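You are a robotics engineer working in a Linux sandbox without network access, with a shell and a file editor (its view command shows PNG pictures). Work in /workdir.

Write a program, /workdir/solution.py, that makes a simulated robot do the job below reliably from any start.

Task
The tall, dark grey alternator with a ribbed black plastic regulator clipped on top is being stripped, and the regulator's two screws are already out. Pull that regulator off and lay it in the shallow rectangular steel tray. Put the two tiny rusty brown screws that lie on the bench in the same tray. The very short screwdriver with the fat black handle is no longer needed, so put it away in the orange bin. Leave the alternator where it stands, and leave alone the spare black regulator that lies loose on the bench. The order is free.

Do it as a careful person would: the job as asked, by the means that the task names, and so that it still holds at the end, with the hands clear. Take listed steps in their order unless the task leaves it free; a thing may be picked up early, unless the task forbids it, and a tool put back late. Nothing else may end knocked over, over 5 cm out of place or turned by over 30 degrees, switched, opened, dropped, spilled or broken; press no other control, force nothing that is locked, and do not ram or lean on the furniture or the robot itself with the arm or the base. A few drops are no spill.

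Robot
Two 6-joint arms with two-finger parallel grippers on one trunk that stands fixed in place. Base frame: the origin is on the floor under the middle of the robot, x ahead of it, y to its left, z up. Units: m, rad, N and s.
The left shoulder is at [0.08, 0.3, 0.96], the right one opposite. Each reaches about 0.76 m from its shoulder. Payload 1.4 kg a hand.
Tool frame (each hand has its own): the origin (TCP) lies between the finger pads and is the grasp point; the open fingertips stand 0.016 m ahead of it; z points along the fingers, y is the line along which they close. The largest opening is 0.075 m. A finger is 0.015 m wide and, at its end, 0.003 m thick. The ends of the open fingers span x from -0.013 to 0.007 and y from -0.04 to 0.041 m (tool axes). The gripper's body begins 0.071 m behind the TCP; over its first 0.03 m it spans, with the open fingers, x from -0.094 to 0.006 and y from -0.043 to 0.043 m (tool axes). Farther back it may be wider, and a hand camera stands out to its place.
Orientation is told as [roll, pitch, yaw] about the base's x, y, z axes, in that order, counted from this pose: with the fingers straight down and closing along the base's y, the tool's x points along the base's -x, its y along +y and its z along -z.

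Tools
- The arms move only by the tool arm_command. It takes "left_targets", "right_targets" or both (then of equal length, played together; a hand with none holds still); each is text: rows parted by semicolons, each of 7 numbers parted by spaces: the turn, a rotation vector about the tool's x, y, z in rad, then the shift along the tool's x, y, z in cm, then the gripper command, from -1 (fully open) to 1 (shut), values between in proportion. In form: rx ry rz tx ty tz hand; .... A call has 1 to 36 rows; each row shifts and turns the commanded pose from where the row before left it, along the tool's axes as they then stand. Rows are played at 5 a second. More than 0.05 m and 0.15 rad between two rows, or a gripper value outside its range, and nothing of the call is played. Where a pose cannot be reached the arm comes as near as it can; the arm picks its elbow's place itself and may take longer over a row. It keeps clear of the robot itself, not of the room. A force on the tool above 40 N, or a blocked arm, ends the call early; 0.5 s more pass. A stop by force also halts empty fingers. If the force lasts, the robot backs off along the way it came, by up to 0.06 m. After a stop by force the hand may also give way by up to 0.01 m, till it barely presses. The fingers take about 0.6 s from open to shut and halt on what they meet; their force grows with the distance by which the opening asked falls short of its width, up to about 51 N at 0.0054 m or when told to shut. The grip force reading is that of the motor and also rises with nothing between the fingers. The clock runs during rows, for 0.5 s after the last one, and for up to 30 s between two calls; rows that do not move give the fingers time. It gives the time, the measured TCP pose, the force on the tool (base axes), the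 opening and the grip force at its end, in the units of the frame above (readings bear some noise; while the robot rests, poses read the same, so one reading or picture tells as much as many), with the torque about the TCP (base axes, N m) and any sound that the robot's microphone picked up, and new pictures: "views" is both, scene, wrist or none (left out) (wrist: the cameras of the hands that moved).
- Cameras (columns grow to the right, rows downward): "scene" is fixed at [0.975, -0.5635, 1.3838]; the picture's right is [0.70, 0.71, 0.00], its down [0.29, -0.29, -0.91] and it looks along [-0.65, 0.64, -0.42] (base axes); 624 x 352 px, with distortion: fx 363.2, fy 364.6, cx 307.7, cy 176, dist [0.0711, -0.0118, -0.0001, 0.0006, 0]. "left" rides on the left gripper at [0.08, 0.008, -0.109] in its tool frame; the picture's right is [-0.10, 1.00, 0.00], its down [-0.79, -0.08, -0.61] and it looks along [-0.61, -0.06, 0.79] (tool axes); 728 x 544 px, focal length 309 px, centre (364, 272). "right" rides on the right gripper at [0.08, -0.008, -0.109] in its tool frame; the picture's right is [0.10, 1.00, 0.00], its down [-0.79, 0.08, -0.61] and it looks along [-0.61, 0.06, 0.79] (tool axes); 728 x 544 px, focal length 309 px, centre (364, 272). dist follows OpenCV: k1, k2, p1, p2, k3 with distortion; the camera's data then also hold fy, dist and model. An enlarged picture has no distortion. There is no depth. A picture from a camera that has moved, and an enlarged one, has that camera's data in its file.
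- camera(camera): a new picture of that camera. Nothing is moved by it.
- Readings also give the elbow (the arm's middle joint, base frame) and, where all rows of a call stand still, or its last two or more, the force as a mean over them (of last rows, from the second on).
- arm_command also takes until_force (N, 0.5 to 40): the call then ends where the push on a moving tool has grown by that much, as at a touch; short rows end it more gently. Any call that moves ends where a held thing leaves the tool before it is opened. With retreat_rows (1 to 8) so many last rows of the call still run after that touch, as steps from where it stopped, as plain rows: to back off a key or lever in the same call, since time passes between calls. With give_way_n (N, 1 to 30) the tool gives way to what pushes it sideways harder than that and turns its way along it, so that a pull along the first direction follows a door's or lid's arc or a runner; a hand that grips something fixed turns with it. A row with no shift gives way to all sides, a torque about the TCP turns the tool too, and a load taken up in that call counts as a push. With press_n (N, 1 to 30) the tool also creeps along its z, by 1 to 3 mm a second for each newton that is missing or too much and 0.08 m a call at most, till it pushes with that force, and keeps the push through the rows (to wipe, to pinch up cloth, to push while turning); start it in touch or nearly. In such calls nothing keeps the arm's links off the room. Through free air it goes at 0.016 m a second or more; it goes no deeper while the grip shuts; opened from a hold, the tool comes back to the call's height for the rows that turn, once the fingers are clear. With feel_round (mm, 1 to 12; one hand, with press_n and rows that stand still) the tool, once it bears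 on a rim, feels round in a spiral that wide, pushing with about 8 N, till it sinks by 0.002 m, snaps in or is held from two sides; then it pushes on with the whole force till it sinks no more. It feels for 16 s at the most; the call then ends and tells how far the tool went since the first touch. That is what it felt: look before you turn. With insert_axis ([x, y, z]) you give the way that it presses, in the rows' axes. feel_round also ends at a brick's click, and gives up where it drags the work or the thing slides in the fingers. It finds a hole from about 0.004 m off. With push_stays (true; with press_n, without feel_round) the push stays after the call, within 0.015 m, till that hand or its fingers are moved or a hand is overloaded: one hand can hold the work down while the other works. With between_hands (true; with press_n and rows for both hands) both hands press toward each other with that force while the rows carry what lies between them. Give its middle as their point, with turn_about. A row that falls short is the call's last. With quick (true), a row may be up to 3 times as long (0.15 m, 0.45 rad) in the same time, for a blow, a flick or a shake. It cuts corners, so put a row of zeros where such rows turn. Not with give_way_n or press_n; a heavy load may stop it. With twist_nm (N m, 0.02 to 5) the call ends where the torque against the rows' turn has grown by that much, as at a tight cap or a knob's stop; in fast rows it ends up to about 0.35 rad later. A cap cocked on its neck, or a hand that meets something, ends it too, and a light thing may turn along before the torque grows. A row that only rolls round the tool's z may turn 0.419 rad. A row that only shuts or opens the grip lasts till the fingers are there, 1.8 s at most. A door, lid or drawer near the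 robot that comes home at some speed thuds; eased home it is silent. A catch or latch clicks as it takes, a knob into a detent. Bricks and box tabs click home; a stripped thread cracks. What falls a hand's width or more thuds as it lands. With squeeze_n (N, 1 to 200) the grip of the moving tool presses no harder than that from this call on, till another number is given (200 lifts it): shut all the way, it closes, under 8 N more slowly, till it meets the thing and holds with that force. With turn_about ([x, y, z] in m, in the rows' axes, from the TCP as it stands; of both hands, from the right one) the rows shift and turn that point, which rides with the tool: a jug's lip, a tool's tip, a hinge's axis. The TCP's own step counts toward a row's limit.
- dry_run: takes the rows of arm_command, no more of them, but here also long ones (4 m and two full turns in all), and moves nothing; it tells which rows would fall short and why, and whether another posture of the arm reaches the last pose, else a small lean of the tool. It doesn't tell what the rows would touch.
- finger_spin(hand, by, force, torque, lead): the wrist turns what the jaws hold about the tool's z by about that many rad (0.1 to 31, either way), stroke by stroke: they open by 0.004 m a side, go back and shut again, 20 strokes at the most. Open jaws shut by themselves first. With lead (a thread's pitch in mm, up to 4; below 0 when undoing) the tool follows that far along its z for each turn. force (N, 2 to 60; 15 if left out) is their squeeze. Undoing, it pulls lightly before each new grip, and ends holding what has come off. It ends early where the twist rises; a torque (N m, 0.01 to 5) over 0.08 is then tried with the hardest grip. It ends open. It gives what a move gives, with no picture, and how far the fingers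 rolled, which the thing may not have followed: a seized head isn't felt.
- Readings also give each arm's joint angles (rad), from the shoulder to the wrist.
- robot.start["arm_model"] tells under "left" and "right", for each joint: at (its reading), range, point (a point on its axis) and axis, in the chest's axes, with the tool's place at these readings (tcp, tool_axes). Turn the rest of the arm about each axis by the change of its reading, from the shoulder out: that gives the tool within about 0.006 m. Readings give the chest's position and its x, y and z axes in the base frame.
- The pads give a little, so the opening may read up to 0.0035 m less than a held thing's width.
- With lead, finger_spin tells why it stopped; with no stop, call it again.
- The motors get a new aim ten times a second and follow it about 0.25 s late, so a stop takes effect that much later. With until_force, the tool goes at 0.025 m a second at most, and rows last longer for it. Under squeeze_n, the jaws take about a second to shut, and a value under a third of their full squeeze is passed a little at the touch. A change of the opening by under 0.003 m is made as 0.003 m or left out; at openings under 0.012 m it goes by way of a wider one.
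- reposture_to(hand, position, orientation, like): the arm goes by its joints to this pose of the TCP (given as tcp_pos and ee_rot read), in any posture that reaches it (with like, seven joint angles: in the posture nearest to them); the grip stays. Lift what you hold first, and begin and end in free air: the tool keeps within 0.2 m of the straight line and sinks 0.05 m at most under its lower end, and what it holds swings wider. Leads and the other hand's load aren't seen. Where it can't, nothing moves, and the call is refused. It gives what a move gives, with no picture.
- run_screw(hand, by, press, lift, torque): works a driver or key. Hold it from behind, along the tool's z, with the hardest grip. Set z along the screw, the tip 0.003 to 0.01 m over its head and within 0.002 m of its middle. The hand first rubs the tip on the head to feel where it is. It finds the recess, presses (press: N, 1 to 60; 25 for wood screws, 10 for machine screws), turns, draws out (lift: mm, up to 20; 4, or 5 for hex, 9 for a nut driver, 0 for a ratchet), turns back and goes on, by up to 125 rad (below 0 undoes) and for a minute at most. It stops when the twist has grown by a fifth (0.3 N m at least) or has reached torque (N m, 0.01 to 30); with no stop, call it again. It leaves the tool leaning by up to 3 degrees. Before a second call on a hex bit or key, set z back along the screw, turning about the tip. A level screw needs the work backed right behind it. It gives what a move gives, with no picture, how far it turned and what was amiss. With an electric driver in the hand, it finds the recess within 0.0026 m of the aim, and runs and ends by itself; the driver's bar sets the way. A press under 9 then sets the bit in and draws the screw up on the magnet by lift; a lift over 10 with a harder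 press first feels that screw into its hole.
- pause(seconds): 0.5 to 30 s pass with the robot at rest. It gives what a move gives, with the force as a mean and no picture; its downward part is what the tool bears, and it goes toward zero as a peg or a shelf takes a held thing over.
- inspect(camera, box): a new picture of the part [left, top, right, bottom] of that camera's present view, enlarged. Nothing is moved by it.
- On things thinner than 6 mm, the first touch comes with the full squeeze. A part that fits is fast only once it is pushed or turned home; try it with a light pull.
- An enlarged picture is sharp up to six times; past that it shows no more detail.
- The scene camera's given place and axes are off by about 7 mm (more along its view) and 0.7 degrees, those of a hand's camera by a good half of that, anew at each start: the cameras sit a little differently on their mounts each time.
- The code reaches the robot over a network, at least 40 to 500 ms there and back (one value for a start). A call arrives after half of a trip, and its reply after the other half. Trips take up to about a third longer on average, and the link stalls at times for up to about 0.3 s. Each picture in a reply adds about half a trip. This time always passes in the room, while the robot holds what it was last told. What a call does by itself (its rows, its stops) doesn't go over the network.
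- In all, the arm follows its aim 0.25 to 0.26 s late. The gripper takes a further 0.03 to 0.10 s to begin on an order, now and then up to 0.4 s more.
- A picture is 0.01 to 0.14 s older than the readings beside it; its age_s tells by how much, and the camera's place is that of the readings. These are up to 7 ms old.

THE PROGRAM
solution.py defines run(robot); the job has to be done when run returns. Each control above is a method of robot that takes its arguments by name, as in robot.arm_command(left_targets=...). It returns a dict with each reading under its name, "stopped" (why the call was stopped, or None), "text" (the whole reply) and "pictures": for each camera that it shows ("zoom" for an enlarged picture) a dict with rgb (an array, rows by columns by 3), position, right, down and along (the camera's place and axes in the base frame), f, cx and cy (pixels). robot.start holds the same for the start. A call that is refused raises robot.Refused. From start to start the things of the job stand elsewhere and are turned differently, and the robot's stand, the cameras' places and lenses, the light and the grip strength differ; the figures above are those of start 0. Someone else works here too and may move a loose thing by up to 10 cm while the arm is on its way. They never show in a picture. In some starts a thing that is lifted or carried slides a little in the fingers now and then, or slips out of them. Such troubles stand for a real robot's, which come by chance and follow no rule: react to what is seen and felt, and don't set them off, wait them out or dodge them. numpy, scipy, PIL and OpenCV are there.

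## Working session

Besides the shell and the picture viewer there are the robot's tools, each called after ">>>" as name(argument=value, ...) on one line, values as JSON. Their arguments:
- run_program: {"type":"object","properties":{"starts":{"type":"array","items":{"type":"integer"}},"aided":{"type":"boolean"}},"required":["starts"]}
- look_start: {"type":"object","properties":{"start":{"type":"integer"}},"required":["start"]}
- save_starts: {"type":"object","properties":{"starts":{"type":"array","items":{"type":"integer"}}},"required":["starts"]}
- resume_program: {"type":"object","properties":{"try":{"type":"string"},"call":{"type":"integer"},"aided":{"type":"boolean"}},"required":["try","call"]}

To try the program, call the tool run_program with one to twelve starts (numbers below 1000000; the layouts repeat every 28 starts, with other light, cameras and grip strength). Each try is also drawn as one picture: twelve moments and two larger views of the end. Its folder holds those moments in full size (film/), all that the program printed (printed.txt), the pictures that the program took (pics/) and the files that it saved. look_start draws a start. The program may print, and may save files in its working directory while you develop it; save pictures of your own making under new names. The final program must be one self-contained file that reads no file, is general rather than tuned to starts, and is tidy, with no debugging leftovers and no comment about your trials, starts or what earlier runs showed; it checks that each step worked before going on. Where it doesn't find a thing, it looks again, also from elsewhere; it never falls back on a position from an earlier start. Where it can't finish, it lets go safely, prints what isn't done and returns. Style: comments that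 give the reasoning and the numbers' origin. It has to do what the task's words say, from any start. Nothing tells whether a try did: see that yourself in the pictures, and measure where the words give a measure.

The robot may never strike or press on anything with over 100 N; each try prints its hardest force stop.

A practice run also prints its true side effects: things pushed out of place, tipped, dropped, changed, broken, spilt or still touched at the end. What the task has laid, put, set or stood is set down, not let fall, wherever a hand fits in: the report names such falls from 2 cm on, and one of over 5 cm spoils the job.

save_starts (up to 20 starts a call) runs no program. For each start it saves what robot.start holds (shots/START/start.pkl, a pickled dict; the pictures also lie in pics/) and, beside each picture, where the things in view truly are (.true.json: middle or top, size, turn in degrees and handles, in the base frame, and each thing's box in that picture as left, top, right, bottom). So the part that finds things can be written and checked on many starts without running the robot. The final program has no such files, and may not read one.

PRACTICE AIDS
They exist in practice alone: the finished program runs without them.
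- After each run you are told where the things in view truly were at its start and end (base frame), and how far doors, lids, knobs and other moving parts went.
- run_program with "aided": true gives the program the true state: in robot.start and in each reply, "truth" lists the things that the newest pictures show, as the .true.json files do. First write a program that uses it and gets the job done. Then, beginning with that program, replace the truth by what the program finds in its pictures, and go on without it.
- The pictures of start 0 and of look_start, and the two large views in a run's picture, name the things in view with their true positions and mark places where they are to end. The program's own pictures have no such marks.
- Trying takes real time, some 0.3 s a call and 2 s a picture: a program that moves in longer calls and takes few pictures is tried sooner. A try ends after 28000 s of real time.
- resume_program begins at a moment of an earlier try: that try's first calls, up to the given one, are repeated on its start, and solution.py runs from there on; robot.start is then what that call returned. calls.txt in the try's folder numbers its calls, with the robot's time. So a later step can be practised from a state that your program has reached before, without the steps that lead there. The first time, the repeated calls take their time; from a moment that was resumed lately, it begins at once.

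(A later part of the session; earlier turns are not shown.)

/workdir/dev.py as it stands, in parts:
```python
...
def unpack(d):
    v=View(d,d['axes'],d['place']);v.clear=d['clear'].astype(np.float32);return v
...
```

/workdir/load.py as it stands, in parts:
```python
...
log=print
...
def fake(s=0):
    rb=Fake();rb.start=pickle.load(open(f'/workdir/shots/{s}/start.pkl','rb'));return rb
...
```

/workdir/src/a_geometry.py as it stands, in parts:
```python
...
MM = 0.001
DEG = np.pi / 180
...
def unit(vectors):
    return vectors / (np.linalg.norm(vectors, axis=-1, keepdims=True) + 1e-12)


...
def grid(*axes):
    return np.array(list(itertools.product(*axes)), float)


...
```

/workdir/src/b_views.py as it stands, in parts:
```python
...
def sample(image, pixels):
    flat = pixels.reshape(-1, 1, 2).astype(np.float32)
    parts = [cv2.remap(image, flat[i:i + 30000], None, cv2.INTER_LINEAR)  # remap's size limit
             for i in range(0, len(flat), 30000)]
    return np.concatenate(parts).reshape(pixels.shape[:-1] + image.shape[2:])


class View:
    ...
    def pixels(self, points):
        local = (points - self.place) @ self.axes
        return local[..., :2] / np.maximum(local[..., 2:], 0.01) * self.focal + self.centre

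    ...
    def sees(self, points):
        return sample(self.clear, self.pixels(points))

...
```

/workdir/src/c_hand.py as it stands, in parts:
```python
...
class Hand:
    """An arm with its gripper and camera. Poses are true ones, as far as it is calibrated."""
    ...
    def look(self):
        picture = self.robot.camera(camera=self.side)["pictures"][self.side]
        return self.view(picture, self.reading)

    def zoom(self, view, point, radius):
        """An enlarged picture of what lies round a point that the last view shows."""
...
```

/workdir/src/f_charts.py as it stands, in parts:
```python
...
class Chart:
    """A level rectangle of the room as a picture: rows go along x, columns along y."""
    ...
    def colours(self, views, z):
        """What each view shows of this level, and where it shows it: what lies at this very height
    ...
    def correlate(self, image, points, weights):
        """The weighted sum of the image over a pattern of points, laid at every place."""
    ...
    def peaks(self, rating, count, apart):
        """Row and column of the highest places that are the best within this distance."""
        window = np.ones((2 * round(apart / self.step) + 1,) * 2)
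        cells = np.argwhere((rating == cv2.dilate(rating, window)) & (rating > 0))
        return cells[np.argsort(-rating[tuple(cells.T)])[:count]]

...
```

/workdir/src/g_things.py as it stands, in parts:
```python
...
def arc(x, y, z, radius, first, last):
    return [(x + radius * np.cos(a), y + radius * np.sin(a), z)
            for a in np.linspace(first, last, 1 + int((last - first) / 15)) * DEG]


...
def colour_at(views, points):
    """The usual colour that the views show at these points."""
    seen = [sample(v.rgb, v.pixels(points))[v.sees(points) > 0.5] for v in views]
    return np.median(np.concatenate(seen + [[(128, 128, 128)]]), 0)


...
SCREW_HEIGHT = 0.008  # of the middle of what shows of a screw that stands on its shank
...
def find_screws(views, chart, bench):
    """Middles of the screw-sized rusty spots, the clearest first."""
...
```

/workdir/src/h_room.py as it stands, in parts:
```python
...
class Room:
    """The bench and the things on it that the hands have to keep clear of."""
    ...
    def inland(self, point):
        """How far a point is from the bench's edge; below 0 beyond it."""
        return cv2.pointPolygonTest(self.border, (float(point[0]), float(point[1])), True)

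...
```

View /workdir/v/a.png

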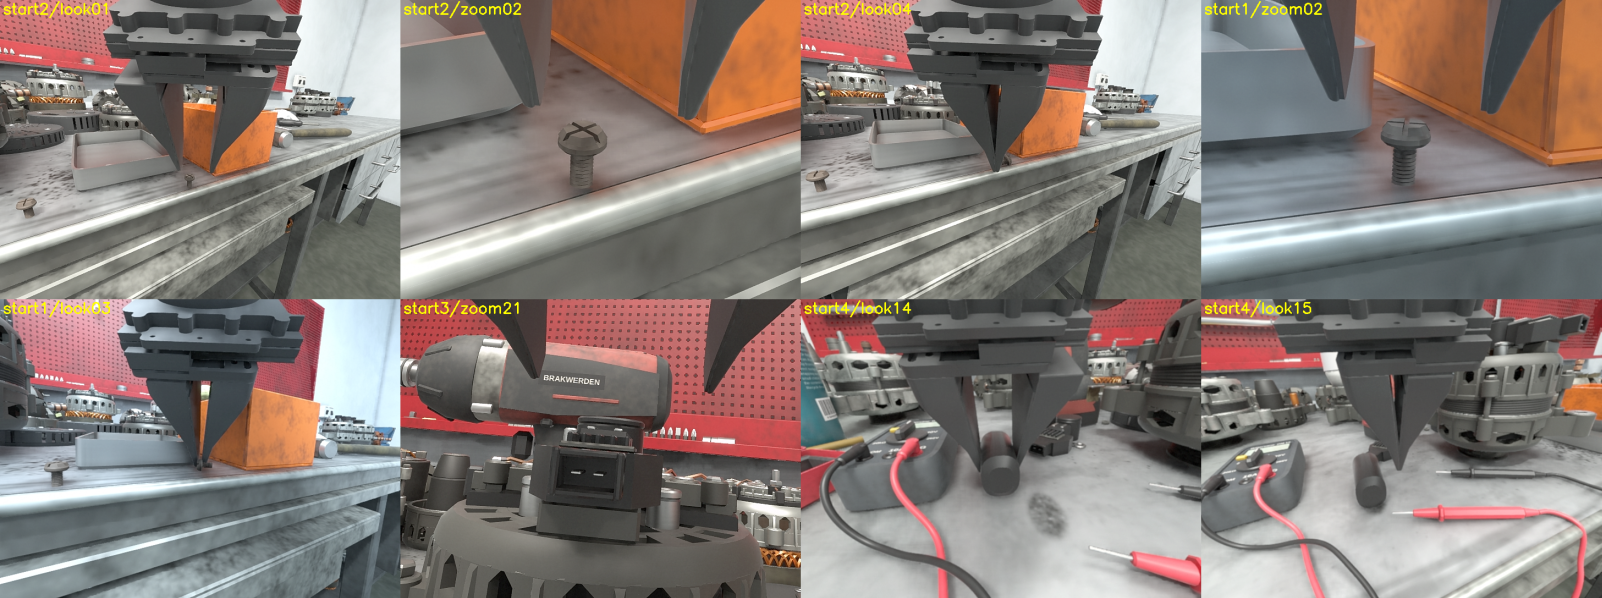

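```bash
cd /workdir
cat > tj.py <<'EOF'
exec(open('load.py').read())
np.set_printoptions(precision=2)
for f in sorted(glob.glob('runs/013*/joints.dat')):
  J=pickle.load(open(f,'rb'));s=int(f.split('start')[1].split('/')[0])
  for side in('left','right'):
    h=Hand(fake(s),side);R=[j for j in J if j[0]==side]
    if len(R)<25: continue
    q=np.array([j[1] for j in R]);q0=np.array([j[2] for j in R]);q1=np.array([j[3] for j in R])
    e=(q1-q)/DEG;d=(q1-q0)/DEG;out=[]
    for k in range(6):
        m=np.abs(d[:,k])>1.0
        if m.sum()<6: out.append('-');continue
        A=np.c_[np.sign(d[m,k]),np.ones(m.sum())];c=np.linalg.lstsq(A,e[m,k],rcond=None)[0]
        out.append('%.2f %+.2f (%.2f)'%(c[0],c[1],np.std(e[m,k]-A@c)))
    print(s,side,len(R),' | '.join(out))
EOF
python3 tj.py
```

```text
0 left 34 -0.33 +0.05 (0.06) | -0.58 +0.04 (0.39) | -0.31 +0.07 (0.44) | -0.30 +0.26 (0.26) | -0.41 -0.08 (0.11) | -0.33 +0.10 (0.16)
0 right 84 -0.14 -0.18 (0.10) | -0.57 +0.31 (0.40) | -0.43 -0.13 (0.47) | -0.47 +0.14 (0.38) | -0.39 -0.20 (0.23) | -0.26 -0.10 (0.17)
1 left 39 -0.15 -0.05 (0.17) | -0.54 -0.00 (0.30) | -0.33 +0.20 (0.38) | -0.44 -0.03 (0.30) | -0.32 +0.00 (0.16) | -0.32 -0.10 (0.11)
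1 right 103 -0.23 -0.02 (0.10) | -0.58 +0.11 (0.37) | -0.26 +0.08 (0.55) | -0.38 +0.19 (0.33) | -0.30 +0.06 (0.19) | -0.32 +0.06 (0.16)
3 left 35 -0.25 +0.05 (0.14) | -0.71 -0.12 (0.43) | -0.61 +0.51 (0.43) | -0.24 -0.13 (0.26) | -0.31 -0.09 (0.21) | -0.26 -0.02 (0.21)
3 right 87 -0.20 -0.01 (0.16) | -0.44 +0.04 (0.42) | -0.31 -0.10 (0.48) | -0.38 +0.23 (0.33) | -0.25 -0.05 (0.17) | -0.25 +0.09 (0.25)
4 right 51 -0.20 +0.02 (0.22) | -0.43 -0.07 (0.27) | -0.36 +0.29 (0.36) | -0.29 -0.16 (0.25) | -0.40 +0.03 (0.20) | -0.30 -0.06 (0.21)
5 left 36 -0.21 +0.06 (0.15) | -0.59 -0.05 (0.37) | -0.33 +0.43 (0.54) | -0.26 -0.14 (0.34) | -0.33 +0.05 (0.19) | -0.24 +0.06 (0.16)
5 right 112 -0.19 -0.04 (0.15) | -0.35 +0.05 (0.44) | -0.33 +0.10 (0.72) | -0.32 -0.06 (0.45) | -0.40 -0.06 (0.12) | -0.30 -0.09 (0.17)
```

```bash
cd /workdir && cat > t7.py <<'EOF'
exec(open('load.py').read())
import re
OFF={28:(0,0),0:(0,0),1:(0,0),5:(0,0),3:(.05,.05),2:(-.05,0),4:(-.05,-.05),6:(.05,0),10:(-.05,.05)}
np.set_printoptions(precision=2)
for f in sorted(glob.glob('runs/01*/data.pkl')):
    s=int(f.split('start')[1].split('/')[0]);D=pickle.load(open(f,'rb'));R=Room(D['points']);d=f[:-8]
    t=open(d+'log.txt').read();tr=np.array(re.search(r'find tray 14 \S+ \[(.*?)\]',t).group(1).split(),float)/1e3
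    edge=tr[0]-.12
    print(d,'inland at true edge',[round(R.inland((edge,tr[1]+y))*1e3,1) for y in(-.1,0,.1,.2,.3)],len(D['points']))
    S=[unpack(v) for v in D['survey']]
    for V in (S[:7],S[7:]):
        c=colour_at(V,D['points']);print('   bench',c,np.log(c[:2]/c[1:]))
    for m in re.finditer(r'zoom(\d+) right\n  screws 1 (\S+) \[(.*?)\]',t):
        v=unpack(pickle.load(open(d+'zoom%s.pkl'%m.group(1),'rb')));p=np.r_[np.array(m.group(3).split(),float)/1e3,D['bench']+.008]
        c=np.median(sample(v.rgb,v.pixels(p+grid((-.002,0,.002),(-.002,0,.002),(0,)))),0).astype(float);b=np.median(sample(v.rgb,v.pixels(p+np.array(arc(0,0,0,14,0,345))*MM)),0).astype(float)
        print('     ',m.group(1),m.group(2),c,np.log(c[:2]/c[1:]),b,np.log(b[:2]/b[1:]))
EOF
python3 t7.py | cut -c1-150 | head -70
```

```text
runs/011_start28/ inland at true edge [-0.6, -1.2, -2.4, -3.6, -8.5] 90
   bench [100.  100.5 101. ] [-0. -0.]
   bench [134.  141.5 146.5] [-0.05 -0.03]
      02 0.88 [81. 77. 72.] [0.05 0.07] [105.  115.  120.5] [-0.09 -0.05]
      04 0.51 [50. 49. 46.] [0.02 0.06] [72.5 74.  74. ] [-0.02  0.  ]
      09 0.80 [87. 82. 76.] [0.06 0.08] [148.  147.  152.5] [ 0.01 -0.04]
      11 0.91 [63. 61. 58.] [0.03 0.05] [111.5 121.5 126.5] [-0.09 -0.04]
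      13 0.86 [62. 61. 57.] [0.02 0.07] [55.  60.5 63. ] [-0.1  -0.04]
      18 0.38 [58. 35. 35.] [0.51 0.  ] [58.5 38.5 39. ] [ 0.42 -0.01]
runs/012_start28/ inland at true edge [-1.0, -1.0, -1.0, -2.6, -6.2] 99
   bench [102.  107.  108.5] [-0.05 -0.01]
   bench [133. 140. 145.] [-0.05 -0.04]
      02 0.86 [81. 78. 73.] [0.04 0.07] [104.  114.5 119.5] [-0.1  -0.04]
      04 0.51 [63. 61. 58.] [0.03 0.05] [76.  80.  79.5] [-0.05  0.01]
      09 0.75 [86. 80. 76.] [0.07 0.05] [141.5 141.  145.5] [ 0.   -0.03]
      11 0.91 [58. 56. 54.] [0.04 0.04] [104.5 114.5 117.5] [-0.09 -0.03]
      13 0.87 [59. 58. 55.] [0.02 0.05] [51.5 57.  60. ] [-0.1  -0.05]
      18 0.54 [84. 74. 76.] [ 0.13 -0.03] [116.5 116.5 121. ] [ 0.   -0.04]
runs/013_start0/ inland at true edge [1.9, 2.2, 2.4, 2.6, 2.8] 156
   bench [137. 133. 133.] [0.03 0.  ]
   bench [172. 173. 173.] [-0.01  0.  ]
      02 0.89 [105.  96.  86.] [0.09 0.11] [122.5 127.  128.5] [-0.04 -0.01]
      06 0.43 [86. 79. 69.] [0.08 0.14] [148.5 137.  137.5] [ 0.08 -0.  ]
      08 0.90 [84. 78. 69.] [0.07 0.12] [142. 147. 148.] [-0.03 -0.01]
      12 0.54 [66. 39. 37.] [0.53 0.05] [82.5 64.5 63.5] [0.25 0.02]
runs/013_start1/ inland at true edge [-8.1, -3.7, -2.1, -1.7, -1.7] 125
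   bench [126.5 128.  131. ] [-0.01 -0.02]
   bench [142.5 156.  168. ] [-0.09 -0.07]
      02 0.75 [67. 63. 64.] [ 0.06 -0.02] [115.  116.  125.5] [-0.01 -0.08]
      06 0.67 [61. 56. 58.] [ 0.09 -0.04] [61. 48. 51.] [ 0.24 -0.06]
      08 0.93 [67. 68. 67.] [-0.01  0.01] [119.  135.  145.5] [-0.13 -0.07]
      12 0.24 [58. 40. 43.] [ 0.37 -0.07] [61.  47.5 49.5] [ 0.25 -0.04]
runs/013_start2/ inland at true edge [-3.3, -3.1, -2.8, -2.5, -3.7] 177
   bench [134. 133. 133.] [0.01 0.  ]
   bench [168. 167. 164.] [0.01 0.02]
      02 0.74 [66. 55. 52.] [0.18 0.06] [121.5 119.  111.5] [0.02 0.07]
runs/013_start3/ inland at true edge [-1.6, -2.0, -2.5, -3.0, -3.6] 117
   bench [146. 149. 146.] [-0.02  0.02]
   bench [144. 138. 134.] [0.04 0.03]
      02 0.88 [62. 53. 48.] [0.16 0.1 ] [92.5 90.  87. ] [0.03 0.03]
      06 0.42 [84. 71. 65.] [0.17 0.09] [113.  101.   96.5] [0.11 0.05]
      08 0.89 [84. 72. 64.] [0.15 0.12] [109.  106.  102.5] [0.03 0.03]
      12 0.76 [56. 33. 30.] [0.53 0.1 ] [62.5 44.  40.5] [0.35 0.08]
runs/013_start4/ inland at true edge [-3.6, -1.8, 0.1, 2.0, 3.9] 76
   bench [137.  133.  129.5] [0.03 0.03]
   bench [128. 136. 147.] [-0.06 -0.08]
      02 0.93 [60. 58. 56.] [0.03 0.04] [102. 114. 121.] [-0.11 -0.06]
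      06 0.40 [87. 82. 87.] [ 0.06 -0.06] [110.5 111.  116.5] [-0.   -0.05]
      08 0.90 [58. 57. 56.] [0.02 0.02] [111.  122.5 130.5] [-0.1  -0.06]
      12 0.47 [51. 37. 40.] [ 0.32 -0.08] [101.5  96.5 101.5] [ 0.05 -0.05]
runs/013_start5/ inland at true edge [0.0, 2.6, 5.1, 4.1, 0.1] 123
   bench [152. 153. 152.] [-0.01  0.01]
   bench [143.  138.5 133. ] [0.03 0.04]
      02 0.82 [52. 46. 40.] [0.12 0.14] [84. 83. 79.] [0.01 0.05]
      06 0.23 [52. 40. 35.] [0.26 0.13] [132. 110. 105.] [0.18 0.05]
      08 0.94 [64. 55. 48.] [0.15 0.14] [127.  123.5 119.5] [0.03 0.03]
      12 0.51 [72. 51. 47.] [0.34 0.08] [88. 79. 76.] [0.11 0.04]
```

```bash
cd /workdir && cat > t8.py <<'EOF'
exec(open('load.py').read())
import re
def rust2(colours, step):
    own = np.log(cv2.GaussianBlur(colours, (0, 0), 1.2 * MM / step) + 8)
    around = np.log(cv2.medianBlur(colours.astype(np.uint8), 2 * round(0.016 / step) + 1) + 8.0)
    red, yellow = own[..., 0] - own[..., 1], own[..., 1] - own[..., 2]
    yellower = yellow - (around[..., 1] - around[..., 2])
    cues = [yellower / 0.035, (around - own).mean(2) / 0.25, red / 0.03, (0.24 - red) / 0.06, (0.22 - yellow) / 0.06,(0.45-np.ptp(around,axis=2))/.1]
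    return np.clip(cues, 0, 1).prod(0)
rustiness=rust2
def bal(views,c):
    for v in views: v.rgb=np.clip(v.rgb*(c.mean()/c),0,255).astype(np.uint8)
    return views
SC={28:[(.463,-.066),(.452,-.028)],0:[(.463,-.066),(.452,-.028)],3:[(.505,-.032),(.52,0)],2:[(.401,-.165),(.42,-.05)],4:[(.403,-.118),(.401,-.184)],6:[(.506,-.082),(.513,-.113)],10:[(.415,-.067),(.401,.037)],1:[(.454,-.074),(.459,-.166)],5:[(.457,-.072),(.466,-.154)]}
log=lambda *a:None
for f in sorted(glob.glob('runs/0[01]*/data.pkl')):
    s=int(f.split('start')[1].split('/')[0]);D=pickle.load(open(f,'rb'));d=f[:-8]
    if 'points' not in D: continue
    P=D['points'];P=P[np.abs(P[:,2]-D['bench'])<.002]
    S=[unpack(v) for v in D['survey']];c=[colour_at(V,P) for V in(S[:7],S[7:])];bal(S[:7],c[0]);bal(S[7:],c[1])
    find_screws(S,Chart((P[:,0].min()-.005,-.5),(.75,.5),MM),D['bench'])
    print(d[5:],' | '.join('%.2f n%d %s'%(r,n,np.round(min((p-t for t in SC[s]),key=np.linalg.norm)*1e3)) for p,r,n in find_screws.debug[:4]))
    t=open(d+'log.txt').read()
    m=re.search(r'find tray 14 \S+ \[(.*?)\]',t)
    if not m: continue
    tr=np.array(m.group(1).split(),float)/1e3
    for n in re.findall(r'look(\d+) right',t):
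        if int(n)<9: continue
        v=bal([unpack(pickle.load(open(d+'look%s.pkl'%n,'rb')))],c[1])[0]
        q=tr+[-.045,0,-.01];e=np.arcsin(-unit(q-v.place)[2])/DEG
        if e<30 or v.sees(q[None])[0]<.5: continue
        find_screws([v],Chart.around(tr,.1,MM),D['bench']+.003)
        print('     ',n,'elev %.0f'%e,' | '.join('%.2f %s'%(r,np.round((p-tr[:2])*1e3)) for p,r,n in find_screws.debug[:4]))
EOF
python3 t8.py | cut -c1-150
```

```text
009_start10/ 0.84 n8 [1. 3.] | 0.43 n8 [-2.  3.] | 0.37 n3 [  72. -271.] | 0.32 n3 [184. 253.]
009_start2/ 0.87 n9 [-5. -5.] | 0.80 n5 [-4. -4.] | 0.54 n5 [159. 282.] | 0.36 n3 [  97. -232.]
009_start4/ 0.86 n9 [-1.  2.] | 0.69 n5 [-1.  2.] | 0.43 n6 [179. 306.] | 0.39 n3 [ 101. -261.]
009_start6/ 0.68 n11 [-0. -1.] | 0.44 n11 [-3. -1.] | 0.30 n5 [ -22. -128.] | 0.24 n3 [  43. -273.]
011_start28/ 0.79 n12 [2. 3.] | 0.77 n12 [2. 4.] | 0.28 n2 [  89. -330.] | 0.22 n3 [  70. -324.]
      16 elev 43 0.89 [-46. -18.] | 0.50 [-2. 31.] | 0.45 [ 92. -61.] | 0.39 [13. 34.]
      17 elev 43 0.89 [-44.  17.] | 0.82 [-48. -18.] | 0.47 [ 90. -61.] | 0.44 [58. 44.]
012_start28/ 0.84 n12 [2. 4.] | 0.83 n12 [1. 4.] | 0.31 n3 [  48. -318.] | 0.29 n2 [  88. -328.]
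      10 elev 30 0.93 [-41. -17.] | 0.75 [ 96. -59.] | 0.54 [53. 50.] | 0.52 [79. 49.]
      16 elev 43 0.90 [-44. -16.] | 0.53 [-7. 31.] | 0.50 [ 96. -61.] | 0.40 [13. 36.]
      17 elev 43 0.89 [-43. -18.] | 0.89 [-46.  16.] | 0.61 [ 95. -62.] | 0.45 [70. 48.]
      24 elev 49 0.86 [-47.  18.] | 0.77 [-44. -15.] | 0.59 [68. 51.] | 0.24 [33. 46.]
      25 elev 49 0.86 [-47.  17.] | 0.70 [-44. -16.] | 0.56 [64. 48.] | 0.54 [38. 43.]
      32 elev 51 0.90 [-45.  16.] | 0.84 [ 87. -17.] | 0.79 [ 99. -59.] | 0.76 [-43. -19.]
      33 elev 51 0.91 [-46.  16.] | 0.89 [-43. -18.] | 0.50 [ 96. -64.] | 0.18 [40. 50.]
013_start0/ 0.88 n12 [2. 4.] | 0.87 n12 [1. 4.] | 0.43 n3 [  74. -323.] | 0.30 n2 [190. 270.]
      10 elev 40 0.91 [-46. -15.] | 0.56 [ 90. -59.] | 0.55 [62. 44.] | 0.55 [-3. 30.]
      11 elev 39 0.93 [-46. -16.] | 0.90 [-49.  17.] | 0.54 [56. 45.] | 0.54 [73. 50.]
      18 elev 49 0.89 [-48.  21.] | 0.85 [-45. -13.] | 0.75 [66. 49.] | 0.25 [-62.  58.]
      19 elev 49 0.89 [-49.  20.] | 0.87 [-46. -13.] | 0.75 [65. 48.] | 0.22 [-64.  48.]
      22 elev 37 0.57 [-51.  17.] | 0.57 [-50. -16.] | 0.52 [74. 48.] | 0.50 [48. 47.]
      23 elev 32 0.65 [-49.  17.] | 0.58 [-52. -15.] | 0.56 [94. -9.] | 0.44 [43. -3.]
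013_start1/ 0.86 n10 [2. 1.] | 0.71 n8 [0. 1.] | 0.37 n3 [183. 313.] | 0.34 n3 [  95. -232.]
      10 elev 42 0.89 [-53. -23.] | 0.55 [ 6. 31.] | 0.45 [31. 37.] | 0.26 [69. 48.]
      11 elev 41 0.90 [-45.  14.] | 0.88 [-54. -24.] | 0.32 [64. 47.] | 0.32 [76. 49.]
      18 elev 45 0.89 [-44.  16.] | 0.47 [67. 47.] | 0.40 [-50. -23.] | 0.14 [-62.  47.]
      19 elev 45 0.88 [-44.  16.] | 0.43 [64. 46.] | 0.16 [-64.  49.] | 0.08 [-12.  46.]
      22 elev 47 0.86 [-44.  15.] | 0.83 [-52. -24.] | 0.67 [64. 46.] | 0.66 [ 96. -21.]
      23 elev 46 0.89 [-45.  15.] | 0.82 [-53. -24.] | 0.74 [ 89. -62.] | 0.32 [ 41. -11.]
013_start2/ 0.88 n9 [-5. -5.] | 0.80 n5 [-5. -4.] | 0.50 n5 [158. 283.] | 0.39 n3 [  85. -295.]
013_start3/ 0.86 n11 [-1. -2.] | 0.81 n12 [-2. -1.] | 0.35 n4 [  77. -308.] | 0.32 n2 [ 131. -339.]
      10 elev 36 0.87 [-43. -19.] | 0.61 [ 75. -55.] | 0.55 [97. -3.] | 0.41 [-3. 29.]
      11 elev 36 0.88 [-45. -18.] | 0.84 [-45.  20.] | 0.56 [45. 43.] | 0.56 [67. 49.]
      18 elev 42 0.92 [-41. -19.] | 0.90 [-43.  18.] | 0.80 [64. 46.] | 0.59 [-61.  48.]
      19 elev 42 0.92 [-42. -19.] | 0.90 [-43.  19.] | 0.77 [68. 48.] | 0.44 [-62.  42.]
013_start4/ 0.76 n4 [-2.  2.] | 0.76 n9 [-2.  2.] | 0.35 n3 [  99. -260.] | 0.33 n3 [  48. -247.]
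      10 elev 42 0.88 [-44. -19.] | 0.60 [22. 35.] | 0.31 [-24.  50.] | 0.30 [62. 44.]
      11 elev 41 0.88 [-46.  18.] | 0.81 [-44. -18.] | 0.61 [72. 49.] | 0.25 [ 90. -58.]
      16 elev 44 0.88 [-46. -18.] | 0.67 [-47.  18.] | 0.40 [-10.  50.] | 0.29 [48. 47.]
013_start5/ 0.90 n12 [-1.  5.] | 0.57 n9 [-3.  5.] | 0.38 n3 [  45. -231.] | 0.35 n3 [  56. -274.]
      10 elev 47 0.85 [-33. -25.] | 0.72 [ 97. -23.] | 0.55 [-9. 29.] | 0.45 [ 78. -49.]
      11 elev 46 0.91 [-47.  17.] | 0.85 [-34. -24.] | 0.56 [68. 47.] | 0.39 [ 99. -31.]
      18 elev 49 0.91 [-48.  18.] | 0.86 [-33. -27.] | 0.55 [75. 51.] | 0.38 [59. 40.]
      19 elev 49 0.90 [-48.  18.] | 0.86 [-33. -27.] | 0.77 [63. 45.] | 0.23 [-64.  44.]
      22 elev 49 0.86 [-46.  16.] | 0.85 [-32. -25.] | 0.82 [ 99. -17.] | 0.79 [ 93. -60.]
      23 elev 50 0.90 [-46.  16.] | 0.85 [-33. -25.] | 0.44 [ 93. -69.] | 0.39 [ 76. -13.]
```

```bash
cd /workdir && python3 - <<'EOF'
s=open('t8.py').read()
s=s.replace("rustiness=rust2\n",'''rustiness=rust2
def find_screws(views, chart, bench):
    colours, seen = chart.colours(views, bench + SCREW_HEIGHT)
    for colour, shown in zip(colours, seen):  # the black fingers are no background
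        colour[~shown] = np.median(colour[shown], 0) if shown.any() else 0
    rust = sum(rustiness(c, chart.step) * s for c, s in zip(colours, seen)) / np.maximum(seen.sum(0), min(len(views), 4))
    blob = cv2.GaussianBlur(rust.astype(np.float32), (0, 0), 2 * MM / chart.step)
    ring = np.array([chart.correlate(blob, p[None], 1) for p in np.array(arc(0, 0, 0, RR, 0, 345)) * MM])
    rating = blob - np.minimum(ring[:12], ring[12:]).max(0) - KK*ring.mean(0)
    cells = chart.peaks(rating, 6, 0.008)
    find_screws.debug = [(chart.xy[i, j], rating[i, j], seen[:, i, j].sum()) for i, j in cells]
RR,KK=float(sys.argv[1]),float(sys.argv[2])
''')
open('t8.py','w').write(s)
EOF
python3 t8.py 12 2 | cut -c1-110 | sed 's/\.\([] ]\)/\1/g; s/  */ /g' | head -44
```

```text
009_start10/ 0.91 n8 [1 3] | 0.44 n8 [-3 3] | 0.26 n3 [183 254] | 0.23 n4 [ 159 -237]
009_start2/ 0.91 n9 [-4 -5] | 0.83 n5 [-4 -4] | 0.57 n5 [159 282] | 0.38 n3 [ 167 -199]
009_start4/ 0.89 n9 [-1 2] | 0.70 n5 [-1 2] | 0.44 n6 [180 305] | 0.32 n3 [ 101 -261]
009_start6/ 0.77 n11 [-0 -1] | 0.50 n11 [-3 -1] | 0.32 n5 [ -22 -128] | 0.21 n3 [ 38 -271]
011_start28/ 0.87 n12 [1 3] | 0.87 n12 [2 4] | 0.22 n2 [ 95 -333] | 0.19 n3 [ 87 436]
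 16 elev 43 0.87 [-45 -18] | 0.60 [-2 31] | 0.49 [ 92 -63] | 0.40 [15 35]
 17 elev 43 0.86 [-43 18] | 0.79 [-46 -19] | 0.50 [ 90 -60] | 0.44 [58 44]
012_start28/ 0.90 n12 [2 4] | 0.87 n12 [1 4] | 0.29 n2 [191 269] | 0.20 n3 [ 48 -318]
 10 elev 30 0.90 [-40 -17] | 0.79 [ 92 -59] | 0.51 [88 50] | 0.23 [-90 -38]
 16 elev 43 0.89 [-44 -16] | 0.64 [-8 31] | 0.55 [ 96 -61] | 0.45 [16 37]
 17 elev 43 0.88 [-43 -18] | 0.87 [-45 16] | 0.66 [ 94 -62] | 0.35 [85 50]
 24 elev 49 0.94 [-47 18] | 0.89 [-44 -15] | 0.54 [70 52] | 0.23 [34 46]
 25 elev 49 0.94 [-47 17] | 0.83 [-44 -16] | 0.43 [39 43] | 0.40 [71 51]
 32 elev 51 0.95 [-45 16] | 0.82 [-43 -19] | 0.80 [ 98 -58] | 0.76 [ 92 -17]
 33 elev 51 0.95 [-46 16] | 0.92 [-43 -18] | 0.59 [ 95 -63] | 0.15 [ 73 -12]
013_start0/ 0.92 n12 [2 4] | 0.90 n12 [1 4] | 0.33 n2 [192 270] | 0.28 n3 [ 75 -323]
 10 elev 40 0.89 [-45 -15] | 0.62 [-4 30] | 0.61 [ 90 -60] | 0.56 [24 36]
 11 elev 39 0.89 [-45 -16] | 0.84 [-48 18] | 0.42 [ 84 -57] | 0.41 [ 98 -76]
 18 elev 49 0.95 [-48 21] | 0.94 [-45 -13] | 0.53 [73 54] | 0.28 [-63 58]
 19 elev 49 0.95 [-46 -13] | 0.95 [-49 20] | 0.49 [70 53] | 0.23 [-65 48]
 22 elev 37 0.61 [-51 -16] | 0.58 [-43 19] | 0.54 [-53 17] | 0.41 [99 52]
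 23 elev 32 0.67 [-52 -15] | 0.65 [-50 17] | 0.56 [94 -8] | 0.49 [44 -9]
013_start1/ 0.90 n10 [2 0] | 0.74 n8 [0 1] | 0.40 n3 [185 314] | 0.26 n3 [ 98 -233]
 10 elev 42 0.94 [-53 -23] | 0.64 [ 5 31] | 0.44 [32 37] | 0.23 [-93 -68]
 11 elev 41 0.92 [-54 -24] | 0.87 [-45 14] | 0.26 [77 48] | 0.23 [-95 -68]
 18 elev 45 0.95 [-44 16] | 0.51 [-50 -23] | 0.42 [70 50] | 0.13 [-62 46]
 19 elev 45 0.95 [-44 16] | 0.40 [71 51] | 0.17 [-64 49] | 0.08 [-49 -22]
 22 elev 47 0.90 [-44 15] | 0.88 [-53 -24] | 0.69 [ 94 -21] | 0.55 [ 90 -58]
 23 elev 46 0.92 [-45 15] | 0.86 [-53 -25] | 0.78 [ 90 -62] | 0.39 [ 41 -11]
013_start2/ 0.93 n9 [-5 -5] | 0.82 n5 [-5 -4] | 0.53 n5 [159 283] | 0.32 n3 [ 68 -267]
013_start3/ 0.89 n11 [-1 -2] | 0.82 n12 [-1 -1] | 0.31 n2 [ 131 -338] | 0.29 n4 [ 77 -308]
 10 elev 36 0.84 [-41 -19] | 0.65 [ 76 -56] | 0.62 [96 -3] | 0.52 [-5 30]
 11 elev 36 0.83 [-42 -18] | 0.83 [-43 20] | 0.61 [ 73 -54] | 0.41 [ 92 -14]
 18 elev 42 0.91 [-41 -19] | 0.85 [-42 19] | 0.71 [68 48] | 0.49 [-61 52]
 19 elev 42 0.91 [-42 -19] | 0.86 [-42 19] | 0.79 [69 48] | 0.46 [-62 41]
013_start4/ 0.84 n9 [-2 2] | 0.80 n4 [-2 2] | 0.33 n3 [ 46 -246] | 0.29 n3 [ 100 -261]
 10 elev 42 0.86 [-43 -18] | 0.62 [28 36] | 0.42 [14 33] | 0.32 [59 44]
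 11 elev 41 0.92 [-46 19] | 0.82 [-42 -18] | 0.45 [57 44] | 0.42 [84 52]
 16 elev 44 0.93 [-46 -18] | 0.78 [-47 18] | 0.36 [-9 51] | 0.29 [48 47]
013_start5/ 0.91 n12 [0 5] | 0.57 n9 [-3 5] | 0.35 n2 [181 314] | 0.23 n6 [178 1]
 10 elev 47 0.88 [-33 -25] | 0.76 [ 96 -23] | 0.62 [-10 28] | 0.53 [ 8 33]
 11 elev 46 0.93 [-48 17] | 0.88 [-34 -24] | 0.49 [76 48] | 0.47 [ 99 -31]
 18 elev 49 0.94 [-33 -27] | 0.93 [-48 17] | 0.60 [73 51] | 0.42 [59 40]
 19 elev 49 0.94 [-33 -27] | 0.93 [-48 18] | 0.52 [69 50] | 0.21 [-65 52]
```

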